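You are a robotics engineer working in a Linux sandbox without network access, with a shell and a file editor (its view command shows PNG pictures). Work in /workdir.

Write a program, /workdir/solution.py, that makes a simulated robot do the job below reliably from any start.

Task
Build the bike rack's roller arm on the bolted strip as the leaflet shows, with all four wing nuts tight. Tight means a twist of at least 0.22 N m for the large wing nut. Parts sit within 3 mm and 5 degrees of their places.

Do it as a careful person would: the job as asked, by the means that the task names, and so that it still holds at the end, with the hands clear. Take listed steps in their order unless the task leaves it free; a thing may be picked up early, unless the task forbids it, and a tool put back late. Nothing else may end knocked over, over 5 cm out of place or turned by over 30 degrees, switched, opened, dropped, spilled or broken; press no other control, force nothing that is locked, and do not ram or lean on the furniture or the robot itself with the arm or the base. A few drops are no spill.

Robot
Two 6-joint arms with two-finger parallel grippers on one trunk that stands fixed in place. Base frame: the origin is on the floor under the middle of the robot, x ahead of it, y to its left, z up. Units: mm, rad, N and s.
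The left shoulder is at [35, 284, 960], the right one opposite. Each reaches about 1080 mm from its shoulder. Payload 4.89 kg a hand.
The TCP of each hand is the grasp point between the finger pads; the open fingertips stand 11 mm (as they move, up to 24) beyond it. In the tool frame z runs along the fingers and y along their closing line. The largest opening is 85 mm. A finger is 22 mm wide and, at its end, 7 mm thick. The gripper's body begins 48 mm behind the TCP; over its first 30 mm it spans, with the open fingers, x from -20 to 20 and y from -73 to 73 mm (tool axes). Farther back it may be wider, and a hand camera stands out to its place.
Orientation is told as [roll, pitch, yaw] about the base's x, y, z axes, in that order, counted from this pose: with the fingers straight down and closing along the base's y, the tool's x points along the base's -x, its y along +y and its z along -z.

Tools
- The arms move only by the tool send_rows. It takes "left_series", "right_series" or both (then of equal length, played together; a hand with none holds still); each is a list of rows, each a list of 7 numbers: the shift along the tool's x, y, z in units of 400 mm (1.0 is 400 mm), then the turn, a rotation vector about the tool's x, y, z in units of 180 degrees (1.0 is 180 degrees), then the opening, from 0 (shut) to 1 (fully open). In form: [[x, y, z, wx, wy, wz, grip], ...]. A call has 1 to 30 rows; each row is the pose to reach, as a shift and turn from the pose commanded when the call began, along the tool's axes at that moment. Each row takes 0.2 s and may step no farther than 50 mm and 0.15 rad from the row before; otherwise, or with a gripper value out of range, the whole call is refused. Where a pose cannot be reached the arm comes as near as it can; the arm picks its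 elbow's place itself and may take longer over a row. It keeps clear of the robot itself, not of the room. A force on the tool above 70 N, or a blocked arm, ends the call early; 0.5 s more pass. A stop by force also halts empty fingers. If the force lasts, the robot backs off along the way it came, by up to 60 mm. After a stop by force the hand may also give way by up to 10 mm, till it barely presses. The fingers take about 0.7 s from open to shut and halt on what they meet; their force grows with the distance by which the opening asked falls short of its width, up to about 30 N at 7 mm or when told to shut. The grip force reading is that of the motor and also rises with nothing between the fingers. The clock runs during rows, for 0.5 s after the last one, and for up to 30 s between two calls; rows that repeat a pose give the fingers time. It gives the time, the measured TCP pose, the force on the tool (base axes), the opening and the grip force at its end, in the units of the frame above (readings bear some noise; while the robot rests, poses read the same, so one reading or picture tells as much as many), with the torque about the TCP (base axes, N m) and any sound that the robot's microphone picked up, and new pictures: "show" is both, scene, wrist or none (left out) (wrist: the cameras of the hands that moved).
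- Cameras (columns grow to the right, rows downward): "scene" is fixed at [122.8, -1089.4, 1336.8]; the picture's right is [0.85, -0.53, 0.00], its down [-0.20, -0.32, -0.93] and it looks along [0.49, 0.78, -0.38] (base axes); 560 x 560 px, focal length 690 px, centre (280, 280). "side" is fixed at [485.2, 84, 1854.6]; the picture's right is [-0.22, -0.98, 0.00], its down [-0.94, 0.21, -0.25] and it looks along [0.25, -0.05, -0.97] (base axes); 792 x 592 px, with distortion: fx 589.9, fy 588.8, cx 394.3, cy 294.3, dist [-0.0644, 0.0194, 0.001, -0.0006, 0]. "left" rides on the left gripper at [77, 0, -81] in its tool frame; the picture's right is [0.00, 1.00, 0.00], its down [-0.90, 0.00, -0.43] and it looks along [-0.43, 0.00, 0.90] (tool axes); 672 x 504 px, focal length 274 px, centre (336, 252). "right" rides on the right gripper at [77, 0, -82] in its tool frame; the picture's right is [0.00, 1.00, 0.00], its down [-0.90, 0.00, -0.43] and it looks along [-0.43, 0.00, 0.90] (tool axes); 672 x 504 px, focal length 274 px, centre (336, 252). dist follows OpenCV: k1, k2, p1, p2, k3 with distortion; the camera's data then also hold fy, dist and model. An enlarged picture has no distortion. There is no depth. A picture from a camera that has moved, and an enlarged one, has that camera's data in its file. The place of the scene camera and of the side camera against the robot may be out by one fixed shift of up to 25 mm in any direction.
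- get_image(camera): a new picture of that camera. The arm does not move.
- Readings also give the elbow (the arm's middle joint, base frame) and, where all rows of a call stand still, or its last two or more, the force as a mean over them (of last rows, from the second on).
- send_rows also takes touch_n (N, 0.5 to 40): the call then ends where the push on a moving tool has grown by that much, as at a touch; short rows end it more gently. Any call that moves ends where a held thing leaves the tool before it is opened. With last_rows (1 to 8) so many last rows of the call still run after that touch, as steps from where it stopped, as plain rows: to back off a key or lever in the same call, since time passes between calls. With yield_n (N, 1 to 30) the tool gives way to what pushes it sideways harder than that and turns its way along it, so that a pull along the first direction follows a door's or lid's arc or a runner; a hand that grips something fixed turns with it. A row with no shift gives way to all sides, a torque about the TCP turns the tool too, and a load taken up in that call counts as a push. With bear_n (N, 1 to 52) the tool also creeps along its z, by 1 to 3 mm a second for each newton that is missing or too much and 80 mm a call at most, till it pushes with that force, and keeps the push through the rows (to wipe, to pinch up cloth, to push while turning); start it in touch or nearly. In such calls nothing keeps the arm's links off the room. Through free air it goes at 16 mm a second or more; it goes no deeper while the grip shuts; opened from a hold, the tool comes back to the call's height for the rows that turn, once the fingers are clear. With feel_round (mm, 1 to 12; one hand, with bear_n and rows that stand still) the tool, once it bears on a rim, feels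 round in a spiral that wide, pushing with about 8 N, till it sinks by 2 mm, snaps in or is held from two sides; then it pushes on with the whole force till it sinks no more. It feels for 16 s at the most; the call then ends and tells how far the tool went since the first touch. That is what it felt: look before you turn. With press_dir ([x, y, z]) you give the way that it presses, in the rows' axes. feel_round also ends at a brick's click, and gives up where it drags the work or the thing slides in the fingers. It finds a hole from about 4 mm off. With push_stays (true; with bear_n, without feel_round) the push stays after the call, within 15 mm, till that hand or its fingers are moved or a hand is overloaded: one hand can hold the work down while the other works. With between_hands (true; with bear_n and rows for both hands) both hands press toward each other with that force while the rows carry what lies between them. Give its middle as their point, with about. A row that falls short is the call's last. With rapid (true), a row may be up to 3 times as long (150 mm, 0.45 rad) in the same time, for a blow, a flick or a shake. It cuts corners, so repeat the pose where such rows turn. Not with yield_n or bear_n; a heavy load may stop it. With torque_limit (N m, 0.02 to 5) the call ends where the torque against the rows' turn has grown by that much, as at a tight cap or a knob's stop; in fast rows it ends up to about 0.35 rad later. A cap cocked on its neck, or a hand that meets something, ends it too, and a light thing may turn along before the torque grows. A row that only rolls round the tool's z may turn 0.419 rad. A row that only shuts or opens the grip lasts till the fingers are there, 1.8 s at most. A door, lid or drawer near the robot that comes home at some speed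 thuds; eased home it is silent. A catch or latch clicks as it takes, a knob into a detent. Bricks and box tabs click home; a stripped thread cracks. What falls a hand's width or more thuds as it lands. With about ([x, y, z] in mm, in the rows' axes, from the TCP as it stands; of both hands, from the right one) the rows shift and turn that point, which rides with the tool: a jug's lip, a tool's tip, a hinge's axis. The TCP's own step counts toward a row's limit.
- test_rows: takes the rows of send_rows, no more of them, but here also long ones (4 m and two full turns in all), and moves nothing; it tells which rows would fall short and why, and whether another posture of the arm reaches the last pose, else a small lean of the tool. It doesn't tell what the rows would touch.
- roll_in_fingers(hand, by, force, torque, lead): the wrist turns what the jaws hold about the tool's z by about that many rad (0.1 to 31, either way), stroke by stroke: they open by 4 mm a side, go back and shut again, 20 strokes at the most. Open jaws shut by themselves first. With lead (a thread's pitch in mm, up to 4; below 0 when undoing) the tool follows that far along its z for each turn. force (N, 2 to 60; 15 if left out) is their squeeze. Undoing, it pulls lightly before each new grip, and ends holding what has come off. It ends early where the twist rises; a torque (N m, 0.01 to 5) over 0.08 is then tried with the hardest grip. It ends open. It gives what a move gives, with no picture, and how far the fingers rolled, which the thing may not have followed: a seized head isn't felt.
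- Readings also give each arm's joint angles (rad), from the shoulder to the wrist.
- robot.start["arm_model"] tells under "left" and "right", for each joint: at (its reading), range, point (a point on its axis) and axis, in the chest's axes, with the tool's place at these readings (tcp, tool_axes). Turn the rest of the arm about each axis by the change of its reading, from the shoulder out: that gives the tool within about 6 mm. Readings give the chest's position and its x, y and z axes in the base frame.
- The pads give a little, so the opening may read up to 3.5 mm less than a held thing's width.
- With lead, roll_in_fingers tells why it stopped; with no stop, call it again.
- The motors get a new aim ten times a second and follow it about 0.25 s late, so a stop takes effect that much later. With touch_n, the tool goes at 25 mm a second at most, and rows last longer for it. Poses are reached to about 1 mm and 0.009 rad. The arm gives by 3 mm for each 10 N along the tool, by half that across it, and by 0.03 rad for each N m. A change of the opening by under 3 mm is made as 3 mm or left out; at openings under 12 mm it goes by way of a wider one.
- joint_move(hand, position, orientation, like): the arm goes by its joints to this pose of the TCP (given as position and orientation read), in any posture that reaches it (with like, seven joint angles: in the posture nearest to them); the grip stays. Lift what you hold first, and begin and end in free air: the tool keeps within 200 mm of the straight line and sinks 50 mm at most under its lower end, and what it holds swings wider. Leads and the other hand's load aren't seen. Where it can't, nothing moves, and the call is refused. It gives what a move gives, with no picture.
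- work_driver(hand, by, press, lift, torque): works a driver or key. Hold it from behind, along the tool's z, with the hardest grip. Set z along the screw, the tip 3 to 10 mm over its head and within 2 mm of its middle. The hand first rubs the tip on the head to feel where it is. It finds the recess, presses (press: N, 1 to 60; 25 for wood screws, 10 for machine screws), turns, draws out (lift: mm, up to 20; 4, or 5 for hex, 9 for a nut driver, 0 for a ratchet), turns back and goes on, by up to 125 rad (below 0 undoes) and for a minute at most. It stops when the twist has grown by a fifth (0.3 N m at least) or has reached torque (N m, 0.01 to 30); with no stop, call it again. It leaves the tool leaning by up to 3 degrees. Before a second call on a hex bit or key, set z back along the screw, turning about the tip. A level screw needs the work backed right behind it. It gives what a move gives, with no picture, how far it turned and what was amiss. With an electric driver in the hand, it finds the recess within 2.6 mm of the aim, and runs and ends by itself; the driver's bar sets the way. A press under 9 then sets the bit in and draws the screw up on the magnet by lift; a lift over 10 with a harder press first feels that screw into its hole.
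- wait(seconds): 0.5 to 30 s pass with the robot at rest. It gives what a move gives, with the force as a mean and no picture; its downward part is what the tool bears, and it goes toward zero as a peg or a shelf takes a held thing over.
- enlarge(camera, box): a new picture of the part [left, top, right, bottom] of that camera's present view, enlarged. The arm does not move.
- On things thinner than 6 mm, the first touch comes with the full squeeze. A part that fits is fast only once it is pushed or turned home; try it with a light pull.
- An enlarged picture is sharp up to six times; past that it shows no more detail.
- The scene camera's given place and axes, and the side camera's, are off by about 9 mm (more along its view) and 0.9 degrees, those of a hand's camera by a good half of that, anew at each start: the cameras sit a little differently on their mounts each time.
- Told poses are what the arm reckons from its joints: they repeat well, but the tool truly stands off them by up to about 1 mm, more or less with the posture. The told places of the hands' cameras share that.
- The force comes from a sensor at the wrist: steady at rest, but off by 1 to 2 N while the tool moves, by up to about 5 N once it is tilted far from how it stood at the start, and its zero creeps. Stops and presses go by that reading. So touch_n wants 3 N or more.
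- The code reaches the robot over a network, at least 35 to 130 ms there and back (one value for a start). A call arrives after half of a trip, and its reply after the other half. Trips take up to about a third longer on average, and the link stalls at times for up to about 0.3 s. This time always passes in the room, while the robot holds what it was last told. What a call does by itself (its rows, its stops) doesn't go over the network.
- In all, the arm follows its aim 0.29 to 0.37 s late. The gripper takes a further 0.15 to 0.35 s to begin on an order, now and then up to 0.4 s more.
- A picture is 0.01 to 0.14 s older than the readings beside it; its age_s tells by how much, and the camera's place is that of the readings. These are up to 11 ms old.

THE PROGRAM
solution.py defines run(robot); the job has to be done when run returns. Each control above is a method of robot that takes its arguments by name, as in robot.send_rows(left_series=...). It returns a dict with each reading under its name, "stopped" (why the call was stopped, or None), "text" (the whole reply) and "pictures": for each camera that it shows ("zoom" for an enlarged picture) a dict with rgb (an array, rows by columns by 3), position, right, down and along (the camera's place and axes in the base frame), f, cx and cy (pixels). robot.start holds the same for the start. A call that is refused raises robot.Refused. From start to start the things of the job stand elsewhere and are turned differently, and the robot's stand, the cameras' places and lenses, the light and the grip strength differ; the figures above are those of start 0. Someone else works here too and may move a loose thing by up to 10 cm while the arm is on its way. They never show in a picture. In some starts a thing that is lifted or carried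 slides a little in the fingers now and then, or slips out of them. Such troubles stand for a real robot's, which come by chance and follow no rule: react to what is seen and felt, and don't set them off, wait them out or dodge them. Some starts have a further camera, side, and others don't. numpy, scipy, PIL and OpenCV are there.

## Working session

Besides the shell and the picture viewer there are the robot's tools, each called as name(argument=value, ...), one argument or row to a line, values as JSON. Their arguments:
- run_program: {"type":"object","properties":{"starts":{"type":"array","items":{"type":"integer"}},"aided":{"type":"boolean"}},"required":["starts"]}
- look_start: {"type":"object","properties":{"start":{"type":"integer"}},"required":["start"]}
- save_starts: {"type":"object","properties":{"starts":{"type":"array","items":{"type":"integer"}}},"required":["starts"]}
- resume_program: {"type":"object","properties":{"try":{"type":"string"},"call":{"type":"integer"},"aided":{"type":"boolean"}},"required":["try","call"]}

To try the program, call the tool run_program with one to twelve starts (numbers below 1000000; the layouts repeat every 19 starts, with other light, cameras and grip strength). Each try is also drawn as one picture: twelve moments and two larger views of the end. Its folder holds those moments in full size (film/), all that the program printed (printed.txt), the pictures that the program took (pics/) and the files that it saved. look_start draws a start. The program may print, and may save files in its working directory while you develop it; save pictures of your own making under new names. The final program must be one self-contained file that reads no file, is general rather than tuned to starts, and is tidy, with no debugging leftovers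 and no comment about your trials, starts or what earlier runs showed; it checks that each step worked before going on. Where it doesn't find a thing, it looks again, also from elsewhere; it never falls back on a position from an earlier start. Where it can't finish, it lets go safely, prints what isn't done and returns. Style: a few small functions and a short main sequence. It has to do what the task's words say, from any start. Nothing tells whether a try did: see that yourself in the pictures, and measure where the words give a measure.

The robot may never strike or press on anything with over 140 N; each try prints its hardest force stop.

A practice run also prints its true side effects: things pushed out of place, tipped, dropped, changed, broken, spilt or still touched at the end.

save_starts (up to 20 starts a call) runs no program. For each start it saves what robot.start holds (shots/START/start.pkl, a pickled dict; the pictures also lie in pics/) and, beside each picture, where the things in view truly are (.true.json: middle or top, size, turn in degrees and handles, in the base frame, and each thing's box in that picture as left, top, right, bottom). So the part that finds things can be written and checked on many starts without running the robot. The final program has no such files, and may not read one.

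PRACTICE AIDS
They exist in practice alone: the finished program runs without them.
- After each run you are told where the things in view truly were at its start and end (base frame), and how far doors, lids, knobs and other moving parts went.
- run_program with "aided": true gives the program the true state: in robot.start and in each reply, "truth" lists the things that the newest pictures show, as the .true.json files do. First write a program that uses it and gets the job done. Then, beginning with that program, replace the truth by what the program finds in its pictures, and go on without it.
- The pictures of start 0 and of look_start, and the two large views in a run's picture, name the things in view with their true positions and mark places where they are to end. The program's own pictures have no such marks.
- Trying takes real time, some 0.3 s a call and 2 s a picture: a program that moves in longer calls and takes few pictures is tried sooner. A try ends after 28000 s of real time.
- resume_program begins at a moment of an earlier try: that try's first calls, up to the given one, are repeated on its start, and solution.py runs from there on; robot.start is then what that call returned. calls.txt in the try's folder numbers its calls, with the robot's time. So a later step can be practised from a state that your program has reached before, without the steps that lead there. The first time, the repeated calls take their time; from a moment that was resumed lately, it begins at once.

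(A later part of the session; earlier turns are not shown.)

```bash
cd /workdir && cat src/4_arm.py src/5_bench.py
```

```text
# ---------------------------------------------------------------- the arms

FULL_OPENING = 85.0
DOWN = np.diag([-1.0, 1.0, -1.0])  # the tool's axes at roll, pitch and yaw zero
STRETCH_MARGIN = 5.0               # how far short of straight the arm stays
TWIST_LIMIT = 170.0                # the last joint's range, less a margin
PAD_EDGES = [((-10.5, 0, -30), (-10.5, 0, -5)), ((-6, 0, -0.2), (6, 0, -0.2)), ((11, 1.75, -35), (11, 1.75, -6)),
             ((11, 6.8, -12), (11, 6.8, -6)), ((10, 1.5, -1.75), (10, 6, -1.75)), ((11, 1.5, -37.25), (11, 6, -37.25))]


class Mishap(Exception):
    """A step did not go as planned."""


class Slip(Mishap):
    """The held part has left the fingers."""


def fingertip(opening):
    """How far the fingertips stand beyond the TCP."""
    return 24.3 - 57 * (1 - np.cos(np.arcsin((opening / 2 - 5.9) / 57)))


def hand_boxes(opening, tip):
    """Pads, fingers, links, body and camera, each as its x, y and z ranges in the tool's frame."""
    y = opening / 2
    finger = [((-11, 11), (y, y + 7.5), (tip - 38, tip)), ((-8, 8), (y + 7, y + 14), (tip - 44, tip - 6)),
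              ((-15, 15), (y, y + 32), (-48, tip - 43)), ((-20, 20), (0, y / 2 + 51), (-66, -48)),
              ((-20, 20), (0, 71), (-102, -66))]
    body = [((-38, 38), (-38, 38), (-180, -102)), ((-54, -29), (-18, 18), (-120, -82)),
            ((65, 97), (-16, 16), (-115, -83)), ((37, 70), (-8, 8), (-128, -105))]
    return [(xs, sorted(np.multiply(ys, s)), zs) for xs, ys, zs in finger for s in (1, -1)] + body


@lru_cache(64)
def hand_points(opening, shut):
    """Points all over the hand as it shuts from one opening to the other."""
    points = []
    for ranges in hand_boxes(opening, fingertip(shut)):
        grid = np.stack(np.meshgrid(*(np.linspace(a, b, int((b - a) / 10) + 2) for a, b in ranges)), -1).reshape(-1, 3)
        points.append(grid[((grid == grid.min(0)) | (grid == grid.max(0))).any(1)])
    return np.vstack(points)


def told_axes(picture):
    return Rotation.from_matrix(np.c_[picture["right"], picture["down"], picture["along"]]).as_matrix()


class Arm:
    """One arm with its gripper and camera."""

    def __init__(self, robot, side):
        self.robot, self.side, self.asked = robot, side, FULL_OPENING
        self.shift = np.zeros(3)  # from this arm's readings to the frame that both arms share
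        self.load = self.held = self.grasp = None  # the part in hand, its pose in the tool's frame, the grasp
        self.read(robot.start)
        self.measure_links(robot.start["arm_model"][side], robot.start["chest position"])
        self.calibrate(robot.start["pictures"][side])
        self.home = pose([400, 520 * np.sign(self.shoulder[1]), 1080], DOWN)  # clear of the bench and the other arm

    def measure_links(self, model, chest):
        points, axes = np.array(model["point"]), np.array(model["axis"])
        self.shoulder, self.offset = points[0] + chest, (points[6] - points[0]) @ axes[1]
        links = np.diff(points[[0, 3, 4]], axis=0)
        self.length = norm(links - np.outer(links @ axes[1], axes[1]), axis=1).sum()
        self.wrist = abs((points[6] - points[5]) @ axes[5])
        self.hand = norm(np.cross(model["tcp"] - points[5], axes[5]))

    def calibrate(self, picture):
        """Find the camera's true place on the hand from where it sees the finger pads."""
        self.told_eye = inv(self.T) @ pose(picture["position"], told_axes(picture))
        self.lens, pads = View(picture, self.told_eye), Shape(1.0)
        for s in (1, -1):
            for a, b in (np.array(PAD_EDGES) + [0, self.width / 2, fingertip(self.width)]) * [1, s, 1]:
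                pads.edge(a, b, X, X)
        guesses = [pose(z * Z, turn(Z, a)) for z in range(-18, 19, 3) for a in (-1.5, 0, 1.5)]
        T, self.calibration = best_fit(pads, guesses, self.lens, 16, [4, 4, 6, 2, 2, 2], 6)
        self.eye = inv(T) @ self.told_eye

    def read(self, reply):
        R = Rotation.from_euler("xyz", reply[self.side + "_orientation"]).as_matrix() @ DOWN
        self.T = pose(reply[self.side + "_position"] + self.shift, R)
        self.width = reply[self.side + "_grip_width"]
        self.force, self.moment = (np.array(reply[self.side + name]) for name in ("_wrist_force", "_moment"))

    def carried(self):
        """Points of the held part, in the tool's frame."""
        return apply(self.held, self.load.shape.points) if self.load else np.zeros((0, 3))

    # Reach. These take a pose of the tool, or a stack of them.

    def joints(self, T):
        """The places of the three wrist joints, and the direction of the last joint's zero."""
        centre = T[..., :3, 3] - self.hand * T[..., :3, 2]
        x, y, _ = np.moveaxis(centre - self.shoulder, -1, 0)
        plane = np.arctan2(y, x) - np.arcsin(np.clip(self.offset / np.hypot(x, y), -1, 1))
        across = np.stack([-np.sin(plane), np.cos(plane), 0 * plane], -1)
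        zero = unit(np.cross(T[..., :3, 2], across))
        bend = centre - self.wrist * zero
        return np.stack([centre, bend, bend - self.offset * across], -2), zero

    def twist(self, T):
        zero = self.joints(T)[1]
        return np.degrees(np.arctan2(-(zero * T[..., :3, 1]).sum(-1), -(zero * T[..., :3, 0]).sum(-1)))

    def spare_reach(self, T):
        return self.length - STRETCH_MARGIN - norm(self.joints(T)[0][..., 2, :] - self.shoulder, axis=-1)

    def twisted(self, T, twist):
        return T @ spin(Z, self.twist(T) - twist)

    def drawn_in(self, T):
        """The pose, drawn toward the shoulder as far as the reach demands."""
        for _ in range(20):
            if self.spare_reach(T) >= -1:
                break
            T = shifted(T, unit((self.shoulder - T[:3, 3]) * [1, 1, 0]) * -self.spare_reach(T))
        return T

    def headroom(self, relief, T, opening, shut, margin):
        """How far the arm could sink from this pose before it came within margin of something."""
        joints = self.joints(T)[0]
        forearm = joints[2] + np.outer([0.1, 0.2, 0.3], self.shoulder - joints[2])
        return min(relief.headroom(apply(T, hand_points(round(opening), round(shut))), margin),
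                   relief.headroom(np.vstack([joints, forearm]), 56) - 62)

    # Motion. These give why the arm stopped early, or None.

    def send(self, rows, **options):
        """Play rows of shift (mm), rotation vector (rad) and opening (mm)."""
        rows = np.array(rows, float) / [400, 400, 400, np.pi, np.pi, np.pi, FULL_OPENING]
        reply = self.robot.send_rows(**{self.side + "_series": rows.tolist()}, **options)
        self.read(reply)
        if self.load and self.width < 0.5 * self.grasp.width:
            lost, self.load = self.load, None
            raise Slip(f"the {lost.kind} left the fingers")
        return reply["stopped"]

    def between(self, A, B, step):
        """Poses from A to B that ease in and out and keep the last joint within its range."""
        tilt, a, b = rotvec(swing(A[:3, 2], B[:3, 2])), self.twist(A), self.twist(B)
        n = int(1.5 * norm(B[:3, 3] - A[:3, 3]) / step) + 1
        while True:
            s = np.arange(1, n + 1) / n
            poses = [self.drawn_in(self.twisted(pose(A[:3, 3] + k * (B - A)[:3, 3], turn(k * tilt) @ A[:3, :3]),
                                                a + k * (b - a))) for k in s * s * (3 - 2 * s)]
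            worst = max(map(angle_between, [A] + poses, poses))
            if worst < 7.8:
                return poses
            n = int(n * worst / 7.5) + 1

    def follow(self, poses, **options):
        start = self.T
        while poses:
            steps = [inv(start) @ T for T in poses[:len(poses) // 2 if 30 < len(poses) <= 60 else 30]]
            rows = [[*D[:3, 3], *rotvec(D[:3, :3]), self.asked] for D in steps]
            rows = list(itertools.takewhile(lambda row: norm(row[3:6]) < 2.8, rows))
            stopped = self.send(rows, **options)
            if stopped:
                return stopped
            start, poses = poses[len(rows) - 1], poses[len(rows):]
        return None

    def move(self, *targets, step=42.0):
        """Move through free air."""
        poses = [self.T]
        for T in targets:
            if T is targets[-1] or norm((T - poses[-1])[:3, 3]) > 3 or angle_between(T, poses[-1]) > 1:
                poses += self.between(poses[-1], T, step)
        stopped = self.follow(poses[1:] + poses[-1:])
        if stopped or norm((self.T - poses[-1])[:3, 3]) > 12:
            raise Mishap(stopped or "the arm fell short")

    def feel(self, *legs, touch=6.0):
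        """Move straight along the legs, each a target and the length of a row, till the tool touches."""
        poses = [self.T]
        for T, step in legs:
            start = poses[-1]
            n = int(max(norm((T - start)[:3, 3]) / step, angle_between(start, T) / 3)) + 1
            D = inv(start) @ T
            poses += [start @ pose(k / n * D[:3, 3], turn(k / n * rotvec(D[:3, :3]))) for k in range(1, n + 1)]
        return self.follow(poses[1:], touch_n=touch)

    def settle(self, T, within):
        for _ in range(3):
            if norm((T - self.T)[:3, 3]) < within and angle_between(self.T, T) < 0.5 * within:
                break
            self.move(T)

    def grip(self, opening):
        self.asked = float(np.clip(opening, 0, FULL_OPENING))
        self.send([[0, 0, 0, 0, 0, 0, self.asked]] * 2)

    def let_go(self, opening):
        self.load = None
        self.grip(opening)

    # Pictures.

    def fingers(self, T):
        return [box(*ranges).at(T) for ranges in hand_boxes(self.width, fingertip(self.width))[:6]]

    def sight(self, T):
        """What the camera would have in view from a pose of the tool."""
        return self.lens.behind(self.fingers(T), T @ self.eye)

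    def view(self, picture):
        tool = pose(self.T[:3, 3], told_axes(picture) @ self.told_eye[:3, :3].T)
        return View(picture, tool @ self.eye, self.fingers(tool))

    def enlarge(self, low, high):
        return self.robot.enlarge(camera=self.side, box=np.rint([*low, *high]).astype(int).tolist())["pictures"]["zoom"]

    def look(self, points, border):
        """A picture that is enlarged to show the points with a border (mm) around them."""
        uv = self.sight(self.T).project(np.vstack([points + border * d for d in (X, -X, Y, -Y)]))
        low, high, whole = uv.min(0).clip(0, self.lens.size), uv.max(0).clip(0, self.lens.size), self.lens.size
        half = whole * np.clip(((high - low) / whole).max(), 0.2, 1) / 2
        middle = np.clip((low + high) / 2, half, whole - half)
        return self.view(self.enlarge(middle - half, middle + half))

    def look_wide(self):
        """A sharp picture of all that lies clear of the fingers, put together from four enlarged ones."""
        size = np.array([4, 3]) * min(round(0.195 * self.lens.f), self.lens.size[0] // 8)
        corner = np.array([self.lens.size[0] // 2 - size[0], 0])
        tiles = [self.enlarge(corner + size * at, corner + size * at + size) for at in ((0, 0), (1, 0), (0, 1), (1, 1))]
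        a, b, c, d = (np.asarray(tile["rgb"], np.float32)[..., :3] + 1 for tile in tiles)
        top, bottom = (np.hstack([l, r * np.median(l[:, -2:] / r[:, :2], (0, 1))]) for l, r in ((a, b), (c, d)))
        rgb = np.vstack([top, bottom * np.median(top[-2:] / bottom[:2], (0, 1))])
        return self.view(dict(tiles[0], rgb=rgb))


# ---------------------------------------------------------------- the bench and what lies on it

@dataclass(eq=False)
class Part:
    kind: str
    T: np.ndarray
    share: float = 1.0  # how well the last picture bore it out
    misses: int = 0     # how often it could not be taken
    moves: int = 0      # how often it was set down elsewhere

    @property
    def shape(self):
        return SHAPE[self.kind]

    @property
    def centre(self):
        return apply(self.T, self.shape.centre)


SEATS = [Part(kind, pose([0, y, z])) for kind, ys, z in LEAFLET for y in ys]  # in the strip's frame


class Relief:
    """A height map of the bench with the given solids on it."""
    CELL, XS, YS = 2.0, np.arange(-340, 340, 2.0), np.arange(-760, 760, 2.0)

    def __init__(self, frame, solids):
        self.frame, self.grown = frame, {}
        x, y = np.meshgrid(self.XS, self.YS, indexing="ij")
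        self.top = np.where((MAT_X[0] <= x) & (x <= MAT_X[1]) & (abs(y) <= MAT_Y[1]), 0, TABLE).astype(np.float32)
        leaflet = (x > LEAFLET_FOOT) & (abs(y) < 225)
        self.top[leaflet] = np.minimum(TABLE + (x[leaflet] - LEAFLET_FOOT) * 2.75, 280)
        self.top[x > WALL] = 2000
        for solid in solids:
            corners = apply(inv(frame), solid.corners)
            outline, cover = cv2.convexHull(self.cells(corners, 16)[:, ::-1].copy()), np.zeros(self.top.shape, np.uint8)
            cv2.fillConvexPoly(cover, outline, 1, shift=4)
            np.maximum(self.top, corners[:, 2].max(), out=self.top, where=cover > 0)

    def cells(self, points, fine=1):
        cells = (points[..., :2] - [self.XS[0], self.YS[0]]) / self.CELL
        return np.rint(cells.clip(0, np.array(self.top.shape) - 1) * fine).astype(np.int32)

    def headroom(self, points, margin=0):
        """The least height of the points over whatever lies under them or within margin to the side."""
        n = 2 * round(margin / self.CELL) + 1
        if n not in self.grown:
            self.grown[n] = (cv2.dilate if n > 0 else cv2.erode)(self.top, np.ones((abs(n), abs(n)), np.uint8))
        points = apply(inv(self.frame), points)
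        cells = self.cells(points)
        return (points[..., 2] - self.grown[n][cells[..., 0], cells[..., 1]]).min(-1)

    def rested(self, shape, T, eye):
        """The pose, moved along the line of sight till the shape rests on the bench."""
        ray = apply(T, shape.centre) - eye
        return shifted(T, -self.headroom(apply(T, shape.points)) * ray / ray[2])


class Bench:
    """What is known of the bench: its level frame, the loose strip, the parts and other things."""

    def __init__(self, frame, arms):
        self.frame, self.strip, self.arms = frame, frame, arms
        self.loose, self.mounted, self.clutter = [Part(kind, frame @ pose(p)) for kind, p in RESTS], [], []

    def lacks(self, kind):
        known = sum(part.kind == kind and part.share > SURE for part in self.loose + self.mounted)
        return known < sum(seat.kind == kind for seat in SEATS)

    def things(self, without=None):
        """The solids of all parts, which hide what lies behind them."""
        loose = [solid for part in self.loose if part is not without for solid in part.shape.at(part.T)]
        return loose + [solid for part in self.mounted for solid in part.shape.at(self.strip @ part.T)]

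    def bolts(self):
        return [bolt.at(self.strip) for bolt in BOLTS]

    def fixtures(self):
        return [f.at(self.frame) for f in FIXTURES] + [STRIP.solids[0].at(self.strip)] + self.bolts()

    def relief(self, without=None, finished=False):
        """The bench's heights as they are, or with the whole roller arm built."""
        to_come = [solid for seat in SEATS * finished for solid in seat.shape.at(self.strip @ seat.T)]
        return Relief(self.frame, self.fixtures() + self.things(without) + self.clutter + to_come)

    @cached_property
    def ground(self):
        """What loose parts may rest on."""
        low = [f.at(self.frame) for f in FIXTURES + STRIP.solids[:1] if f.corners[:, 2].max() <= BOARD]
        return Relief(self.frame, low)
```

```bash
cd /workdir && cat src/6_find.py src/7_plan.py
```

```text
# ---------------------------------------------------------------- finding parts

SEEN, SURE = 0.45, 0.58  # shares of a part's edges that a picture bears out
STEADY, LOOSE = [3, 3, 0.7, 1, 1, 10], [3, 3, 2, 8, 8, 10]  # slack for a part that lies flat, or anyhow


@lru_cache(None)
def attitudes(kind, anyhow):
    """The ways a kind of part may be turned: as it rests on the flat, or anyhow."""
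    step = dict(spacer=11.25, nut=15, fork=4, cover=1.5).get(kind, 360)
    spins = np.arange(0, 360 / SPINS[kind] if step < 360 else 1, step)
    if kind in ("fork", "cover"):
        return [turn(Z, a) for a in spins]
    if anyhow:
        return [turn(Z, a) @ turn(Y, tilt) @ turn(Z, b) for tilt in range(10, 180 if kind == "nut" else 90, 16)
                for a in np.linspace(0, 360, round(22 * np.sin(np.radians(tilt))) + 2)[1:] for b in spins]
    rolls = dict(roller=[0], spacer=[0], nut=[0, -19, 19]).get(kind, [])
    return [turn(Z, a) for a in spins] + [turn(Z, a) @ turn(Y, 90) @ turn(Z, b) for b in rolls
                                          for a in range(0, 360 if kind == "nut" else 180, 10)]


def guesses_at(bench, kind, eye, spot, anyhow):
    """Poses in which a part resting on the bench would be seen in front of the spot."""
    shape = SHAPE[kind]
    anchors = [(*hole, BOARD) for hole in dict(fork=HOLES[1:3], cover=HOLES).get(kind, [])] or [shape.centre]
    return [bench.ground.rested(shape, pose(spot - R @ anchor, R), eye)
            for R in attitudes(kind, anyhow) for anchor in anchors]


def refit(bench, part, view, radius):
    """Fit a loose part anew within radius of where it was; gives the pose and its share."""
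    shape, view = part.shape, view.behind(bench.things(part) + bench.bolts())
    yaws = dict(spacer=(0, -12, 12), nut=(0, -12, 12), fork=(0, -4, 4), cover=(0, -1.5, 1.5)).get(part.kind, (0,))
    guesses = [pose(part.centre) @ spin(Z, a) @ pose(-part.centre) @ part.T for a in yaws]
    T, share = best_fit(shape, guesses, view, radius, LOOSE, least=0.4)
    for side in [np.eye(4)] + [spin(Y, 90)] * (part.kind == "nut"):
        flat = levelled(T @ side) @ inv(side)
        if angle_between(flat, T) < 14:
            flat = shifted(flat, apply(T, shape.centre) - apply(flat, shape.centre))
            flat = bench.ground.rested(shape, flat, view.T[:3, 3])
            flat, its_share = fit(shape, flat, view, STEADY, least=0.4)
            if its_share > 0.72 * share:
                return flat, its_share
    return T, share


def identify(bench, view, spot, kinds, thorough):
    """The part that is seen in front of a spot of the mat's plane, or None."""
    best, most = None, SEEN
    for anyhow in (False, True)[:1 + thorough]:
        for kind in kinds:
            if anyhow and most > SURE and kind != best.kind:
                continue
            guesses = guesses_at(bench, kind, view.T[:3, 3], spot, anyhow)
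            radius, slack = dict(flange=28, roller=34, spacer=24, nut=24).get(kind, 14), LOOSE if anyhow else STEADY
            T, share = best_fit(SHAPE[kind], guesses, view, radius, slack, 12 if anyhow else 4, least=0.8)
            if share - 0.05 * anyhow > most:
                best, most = Part(kind, T, share), share
    return best


class EdgeMap:
    """The edges on the bench that nothing known accounts for, seen from above."""
    XS, YS = np.arange(-235, 270, 1.0), np.arange(-640, 640, 1.0)

    def __init__(self, view, frame):
        self.frame, self.eye = frame, apply(inv(frame), view.T[:3, 3])
        top, seen = view.top_view(np.log(cv2.GaussianBlur(view.light, (0, 0), 1) + 0.004), frame, self.XS, self.YS)
        g = (cv2.Sobel(top, cv2.CV_32F, 1, 0) + 1j * cv2.Sobel(top, cv2.CV_32F, 0, 1)) / 8
        energy = (abs(g) ** 2).mean(2) + 1e-9
        self.direction = (g * g).mean(2) / energy
        self.strength = np.clip((np.sqrt(energy) - 0.1) / 0.15, 0, 1) * seen
        self.strength[(self.XS[:, None] > LEAFLET_FOOT - 3) & (abs(self.YS) < 260)] = 0
        for z in (0, TABLE):
            rim = self.pixels(apply(frame, box(MAT_X, MAT_Y, (z, z)).corners))
            cv2.polylines(self.strength, [rim], True, 0, 5)

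    def pixels(self, points):
        rays = apply(inv(self.frame), points) - self.eye
        flat = self.eye + rays * (self.eye[2] / np.maximum(-rays[:, 2:], 20))
        return cv2.convexHull(np.rint(flat[:, 1::-1] - [self.YS[0], self.XS[0]]).astype(np.int32))

    def erase(self, solids):
        for outline in (self.pixels(solid.corners) for solid in solids):
            cv2.fillConvexPoly(self.strength, outline, 0)
            cv2.polylines(self.strength, [outline], True, 0, 10)

    def busiest(self):
        """The spot with the most edges of all directions around it, and their amount."""
        def near(values):
            return cv2.GaussianBlur(cv2.resize(values, None, fx=1 / 3, fy=1 / 3, interpolation=cv2.INTER_AREA), (0, 0), 3.5)

        aligned = self.strength * self.direction
        amount = near(self.strength) - np.hypot(near(aligned.real.copy()), near(aligned.imag.copy()))
        i, j = np.unravel_index(amount.argmax(), amount.shape)
        return apply(self.frame, [self.XS[3 * i + 1], self.YS[3 * j + 1], 0]), amount[i, j]


def take_stock(bench, view):
    """Bring the list of loose parts, and of other things in the way, up to date with a view."""
    for part in list(bench.loose):
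        if view.behind(bench.things(part)).screened(apply(part.T, part.shape.points)).mean() < 0.4:
            part.T, part.share = refit(bench, part, view, 5)
            if part.share < SEEN:
                bench.loose.remove(part)
    bench.clutter = [thing for thing in bench.clutter if view.screened(thing.centre[None])[0]]
    edges = EdgeMap(view, bench.frame)
    edges.erase(bench.fixtures() + bench.things() + view.screens)
    for _ in range(30):
        spot, amount = edges.busiest()
        if amount < 0.045:
            break
        kinds = [kind for kind in SHAPE if bench.lacks(kind)]
        uneven = bench.ground.headroom(spot[None], 36) < bench.ground.headroom(spot[None], -36) - 5
        part = identify(bench, view.behind(bench.things()), spot, kinds, uneven)
        unknown = prism(ring(16, 12), 0, 45).at(pose(spot))
        if part:
            part.T, part.share = refit(bench, part, view, 2)
            bench.loose.append(part)
        else:
            bench.clutter.append(unknown)
        edges.erase(part.shape.at(part.T) if part else [unknown])


def rough_bench(view):
    """The bench's frame from the pattern of strip, cleats and cover on the mat, and how well it matches."""
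    red = np.log(view.tone[..., 0] ** 2 / view.tone[..., 1])
    x, y = np.meshgrid(np.arange(-60, 119, 3.0), np.arange(-225, 226, 3.0), indexing="ij")
    pattern = ((abs(abs(x - 50) - 50) < 20) & (abs(y) < 167)) | ((abs(x) < 32) & (abs(abs(y) - 160) < 21))
    xs, ys, matches = np.arange(-360, 420, 3.0), np.arange(-600, 600, 3.0), []
    grain = np.random.default_rng(0).uniform(0, 0.02, (len(xs), len(ys))).astype(np.float32)
    for yaw in np.arange(-24, 25, 1.5):
        frame = pose([750, 0, BENCH_HEIGHT + 20], turn(Z, yaw))
        top, seen = view.top_view(red, frame, xs, ys)
        top = np.where(seen, top, np.median(top[seen])) + grain
        match = cv2.matchTemplate(top, pattern.astype(np.float32), cv2.TM_CCOEFF_NORMED)
        i, j = np.unravel_index(match.argmax(), match.shape)
        matches.append((frame @ pose([xs[i] - x[0, 0], ys[j] - y[0, 0], -20]), match.max()))
    return max(matches, key=lambda entry: entry[1])


def exact_bench(view, rough):
    """The bench's level frame, from the edges of the strip, its bolts and the cover."""
    shape = bolted_strip().add(rectangle(19, 166.5, (100, 0)), 12, 27).drill(4.7, 12, 27, np.add(HOLES, (100, 0)))
    guesses = [rough @ pose(z * Z, turn(Z, a)) for a in (-1.5, 0, 1.5) for z in range(-24, 25, 6)]
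    T, share = best_fit(shape, guesses, view, 24, [4, 4, 8, 0.15, 0.15, 1.5], 6)
    return levelled(T), share


# ---------------------------------------------------------------- choosing grasps

BLOCKED = np.inf


@dataclass(eq=False)
class Grasp:
    T: np.ndarray        # the tool's pose in the part's frame
    contact: np.ndarray  # the point between the pads, in the part's frame
    width: float
    cost: float = 0.0
    mounts: bool = True  # whether the part can go onto its bolt in this grasp


@dataclass
class Plan:
    """How an arm takes a part, and whether it goes to its seat or is first set down in one of the goal poses."""
    cost: float = BLOCKED
    part: Part = None
    arm: Arm = None
    grasp: Grasp = None
    tool: np.ndarray = None
    opening: float = FULL_OPENING
    goals: np.ndarray = None


def cheapest(plans):
    return min(plans, key=lambda plan: plan.cost, default=Plan())


def grasp_of(width, contact, depth, lean, azimuth=0, aside=None, **more):
    """A grasp that leans about its closing line, with the pads' lowest corner depth below the contact."""
    sin, cos = abs(np.sin(np.radians(lean))), np.cos(np.radians(lean))
    aside = min(abs(lean) / 25, 1) * max(0, 11 - depth) if aside is None else aside
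    on_pad = [-np.sign(lean) * aside, 0, fingertip(width) - (depth - (11 - aside) * sin) / cos]
    R = turn(Z, azimuth) @ turn(Y, lean) @ DOWN
    return Grasp(pose(contact - R @ on_pad, R), np.array(contact, float), width, **more)


@lru_cache(None)
def grasps(kind):
    leans = (0, -15, 15, -30, 30, -45, 45)
    if kind in ("flange", "roller", "spacer"):
        width, height, depth = dict(flange=(50, 5.6, 4), roller=(34.5, 45, 15), spacer=(37, 24, 9))[kind]
        return [grasp_of(width, height * Z, depth, lean) for lean in leans]
    if kind == "washer":
        return ([grasp_of(24, 1.5 * Z, 4.5, lean) for lean in leans[:5]]
                + [grasp_of(24, 2.2 * Z, 1.4, lean, cost=40) for lean in leans[:3]])
    if kind == "nut":
        return ([grasp_of(16.5, 8 * Z, 4.5, lean, 90, mounts=not lean) for lean in leans]
                + [grasp_of(39.4, 16.8 * Z, 8, lean, mounts=False) for lean in leans[:3]]
                + [grasp_of(39.4, 16.8 * Z, 14.85, lean, aside=-6, mounts=False) for lean in (-45, 45)]
                + [grasp_of(39.4, 16.8 * Z, 12, lean, aside=-6, cost=70, mounts=False) for lean in (-30, 30)])
    width, x = dict(fork=(40.3, -1.3), cover=(38, 0))[kind]
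    return [grasp_of(width, (x, 0, 7.5), depth, lean, azimuth, cost=cost) for depth, cost in ((12, 0), (6, 30))
            for lean in (0, -8, 8, -16, 16, -24, 24, -32, 32, -42, 42) for azimuth in (90, -90)]


def pinches(part, relief):
    """Grasps straight from above for a part that lies awkwardly; they only serve to move it."""
    found = []
    for azimuth, aside in itertools.product(range(0, 360, 15), (0, -5, 5)):
        frame = pose(part.centre, turn(Z, azimuth) @ DOWN) @ pose(aside * X)
        points = apply(inv(frame) @ part.T, part.shape.points)
        ends = [(x, y + 8 * np.sign(y), 0) for x in (-11, 0, 11) for y in (points[:, 1].min(), points[:, 1].max())]
        depth = min(relief.headroom(apply(frame, ends), 2) - 1.6, points[:, 2].max() - 1, points[:, 2].min() + 30)
        points = points[(abs(points[:, 0]) < 11) & (points[:, 2] < depth - 1.5)]
        if len(points) < 10 or not 8 < np.ptp(points[:, 1]) < 70:
            continue
        sides = [points[s * points[:, 1] > (s * points[:, 1]).max() - 1] for s in (1, -1)]
        skew = np.maximum(sides[0].min(0) - sides[1].max(0), sides[1].min(0) - sides[0].max(0)).clip(0)[::2]
        width, contact = np.ptp(points[:, 1]), (sides[0].mean(0) + sides[1].mean(0)) / 2
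        to_part = inv(part.T) @ frame
        found.append(Grasp(to_part @ pose([0, contact[1], depth - fingertip(width)]), apply(to_part, contact), width,
                           60 + 200 * norm(skew) / width + 2 * norm(contact[::2]), mounts=False))
    return sorted(found, key=lambda grasp: grasp.cost)[:16]


def strain(arm, tools, rise, twist=0.0):
    """What speaks against each of the tool's poses, from which it must be able to rise so far."""
    spare = np.minimum(arm.spare_reach(tools), arm.spare_reach(shifted(tools, rise * Z)))
    turned = arm.twist(tools)
    cost = (0.25 * tilt_of(tools) + 0.008 * tilt_of(tools) ** 2 + 0.05 * abs(turned - twist) + 0.6 * (12 - spare).clip(0)
            + 0.05 * (-100 * tools[:, 2, 0]).clip(0) ** 1.5)  # a low camera sees badly
    far = tools[:, 1, 3] * np.sign(arm.shoulder[1]) < -330
    return np.where((spare < 0) | (abs(turned) > TWIST_LIMIT - 4) | (tools[:, 2, 2] > -0.5) | far, BLOCKED, cost)


def best_pose(arm, grasp, tools, costs, relief, short=1.5, per_mm=10.0):
    """The cheapest of the tool's poses with room for the hand, which may stop up to short above the pose."""
    best = Plan()
    for i in np.argsort(costs):
        if costs[i] + grasp.cost >= best.cost:
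            break
        for play, margin, extra in ((14, 6, 0), (10, 2, 15), (6, 0, 45)):
            opening = min(grasp.width + play, FULL_OPENING)
            lacking = max(0, 0.8 - arm.headroom(relief, tools[i], opening, grasp.width, margin))
            cost = costs[i] + grasp.cost + extra + per_mm * lacking
            if lacking <= short and cost < best.cost:
                best = Plan(cost, None, arm, grasp, shifted(tools[i], lacking * Z), opening)
    return best


def best_pick(arm, grasp, part, relief):
    """The pads may meet the part a little askew."""
    by_wings = part.kind == "nut" and grasp.width > 30
    askew = dict(fork=(0, 3, 6, 10), cover=(0, 3, 6, 10, 14)).get(part.kind, (0, 8, 17)[:1 + by_wings + (tilt_of(part.T) > 3)])
    angles, across = np.unique([askew, np.negative(askew)]), Z if by_wings else unit(np.cross(grasp.T[:3, 1], Z))
    alike = symmetries(part.kind)
    if grasp not in grasps(part.kind):
        angles, across, alike = np.zeros(1), Z, alike[:1]
    rolled = np.array([pose(grasp.contact) @ spin(across, a) @ pose(-grasp.contact) @ grasp.T for a in angles])
    tools = (part.T @ alike[:, None] @ rolled).reshape(-1, 4, 4)
    return best_pose(arm, grasp, tools, strain(arm, tools, 20) + np.tile(2 * abs(angles), len(alike)), relief)


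def easiest_pick(bench, part, relief):
    return cheapest(best_pick(arm, grasp, part, relief) for arm in bench.arms for grasp in grasps(part.kind))


def best_place(arm, grasp, held, goals, relief):
    """Where the tool sets a part down in one of the goal poses."""
    tools = goals @ inv(held)
    return best_pose(arm, grasp, tools, strain(arm, tools, 15), relief, 7, 8)


def best_mount(bench, arm, grasp, held, seat, relief):
    """Where the tool lets go of a part on its bolts."""
    alike = turns(24) if seat.kind == "nut" else symmetries(seat.kind)
    tools, height = bench.strip @ seat.T @ alike @ inv(held), BOLT_TOP - seat.T[2, 3]
    costs = strain(arm, tools, height + 4, 160 if seat.kind == "nut" else 0)
    if seat.kind == "nut":
        costs[arm.twist(tools) < 140] = BLOCKED
    return best_pose(arm, grasp, tools, costs, relief, max(height - 7, 0), 0.4)


@lru_cache(None)
def turns(n):
    return np.array([spin(Z, 360 * k / n) for k in range(n)])


def free_spots(bench, part, near):
    """Places on the mat that will stay free, the roomy ones and those near the given point first."""
    relief = bench.relief(part, finished=True)
    spots = apply(bench.frame, [(x, y, 0) for x in range(MAT_X[0] + 35, MAT_X[1] - 30, 22)
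                                for y in range(MAT_Y[0] + 60, MAT_Y[1] - 55, 25)])
    room = sum(relief.headroom(spots[:, None], margin) > -0.5 for margin in (32, 44, 58))
    order, chosen = np.argsort(norm(spots - near, axis=1) - 120 * room), []
    for spot in spots[order][room[order] > 0]:
        if all(norm(spot - other) > 60 for other in chosen):
            chosen.append(spot)
    return chosen[:8]


def resting_turns(part):
    """Sets of attitudes to set a part down in, the best first: upright, lying, about to topple, as it is now."""
    up = np.eye(4) if part.T[2, 2] > 0 or part.kind == "nut" else symmetries(part.kind)[-1]
    headings = [spin(Z, 180 + a) for a in range(-60, 61, 20)]
    lying = [[S @ spin(Y, tilt) @ flip for S in headings for flip in symmetries("nut")] for tilt in (90, 120, 145)]
    as_it_is = spin(Z, -np.degrees(np.arctan2(part.T[1, 2], part.T[0, 2]))) @ pose(R=part.T[:3, :3])
    return [turns(24) @ up] + lying * (part.kind == "nut") + [[S @ as_it_is for S in headings]]


def resting_at(shape, attitude, spot):
    return shifted(attitude, spot - apply(attitude, shape.centre) * [1, 1, 0] - apply(attitude, shape.points)[:, 2].min() * Z)


def plan_direct(bench, part, seat, relief):
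    """The best way to take a part straight to its seat."""
    plans = []
    for arm, grasp in itertools.product(bench.arms, grasps(part.kind)):
        mount = best_mount(bench, arm, grasp, inv(grasp.T), seat, relief) if grasp.mounts else Plan()
        if mount.cost < cheapest(plans).cost:
            plans.append(best_pick(arm, grasp, part, relief))
            plans[-1].cost, plans[-1].part = plans[-1].cost + mount.cost, part
    return cheapest(plans)


def plan_relay(bench, part, seat, relief):
    """The best way to set a part down elsewhere, so that it gets nearer to going onto its seat."""
    near = (part.centre + 2 * apply(bench.strip, seat.T[:3, 3] if seat else np.zeros(3))) / 3
    spots = free_spots(bench, part, near)
    picks = [best_pick(arm, grasp, part, relief) for arm in bench.arms for grasp in grasps(part.kind)]
    for rank, attitudes_there in enumerate(resting_turns(part)):
        if rank == 1:
            picks += [best_pick(arm, grasp, part, relief) for grasp in pinches(part, relief) for arm in bench.arms]
        best = Plan()
        for spot in spots:
            goals = np.array([resting_at(part.shape, T, spot) for T in attitudes_there])
            extra = 60 + 100 * rank + 0.05 * norm(spot - near)
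            if seat and rank == 0:
                extra += plan_direct(bench, Part(part.kind, goals[0]), seat, relief).cost
            if part.kind == "nut" and rank == 1:
                goals = goals[[easiest_pick(bench, Part("nut", T), relief).cost < 45 for T in goals]]
            for pick in picks:
                if len(goals) and pick.cost + extra < best.cost:
                    cost = pick.cost + extra + best_place(pick.arm, pick.grasp, inv(pick.grasp.T), goals, relief).cost
                    best = cheapest([best, Plan(cost, part, pick.arm, pick.grasp, pick.tool, pick.opening, goals)])
        if best.part:
            return best
    return Plan()


def plan_for(bench, seat):
    """The best next move toward filling a seat."""
    parts = [part for part in bench.loose if part.kind == seat.kind]
    best = Plan()
    for planner, good_enough in ((plan_direct, 90), (plan_relay, BLOCKED)):
        for part in parts:
            plan = planner(bench, part, seat, bench.relief(part))
            plan.cost += 80 * part.misses + 20 * part.moves + 600 * max(0, SURE - part.share)
            best = cheapest([best, plan])
        if best.cost < good_enough:
            break
    return best


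def plan_clearing(bench):
    """A move for a part that the growing roller arm would shut in; it has no part if there is none."""
    for part in bench.loose:
        x, y, _ = apply(inv(bench.frame), part.centre)
        near = part.kind in ("spacer", "nut") and abs(x + 20) < 110 and abs(y) < 300
        if near and part.share > SURE and part.misses + part.moves < 2:
            now, later = (easiest_pick(bench, part, bench.relief(part, finished)) for finished in (False, True))
            if later.cost > min(now.cost + 25, 100) and (plan := plan_relay(bench, part, None, bench.relief(part))).part:
                return plan
    return Plan()
```

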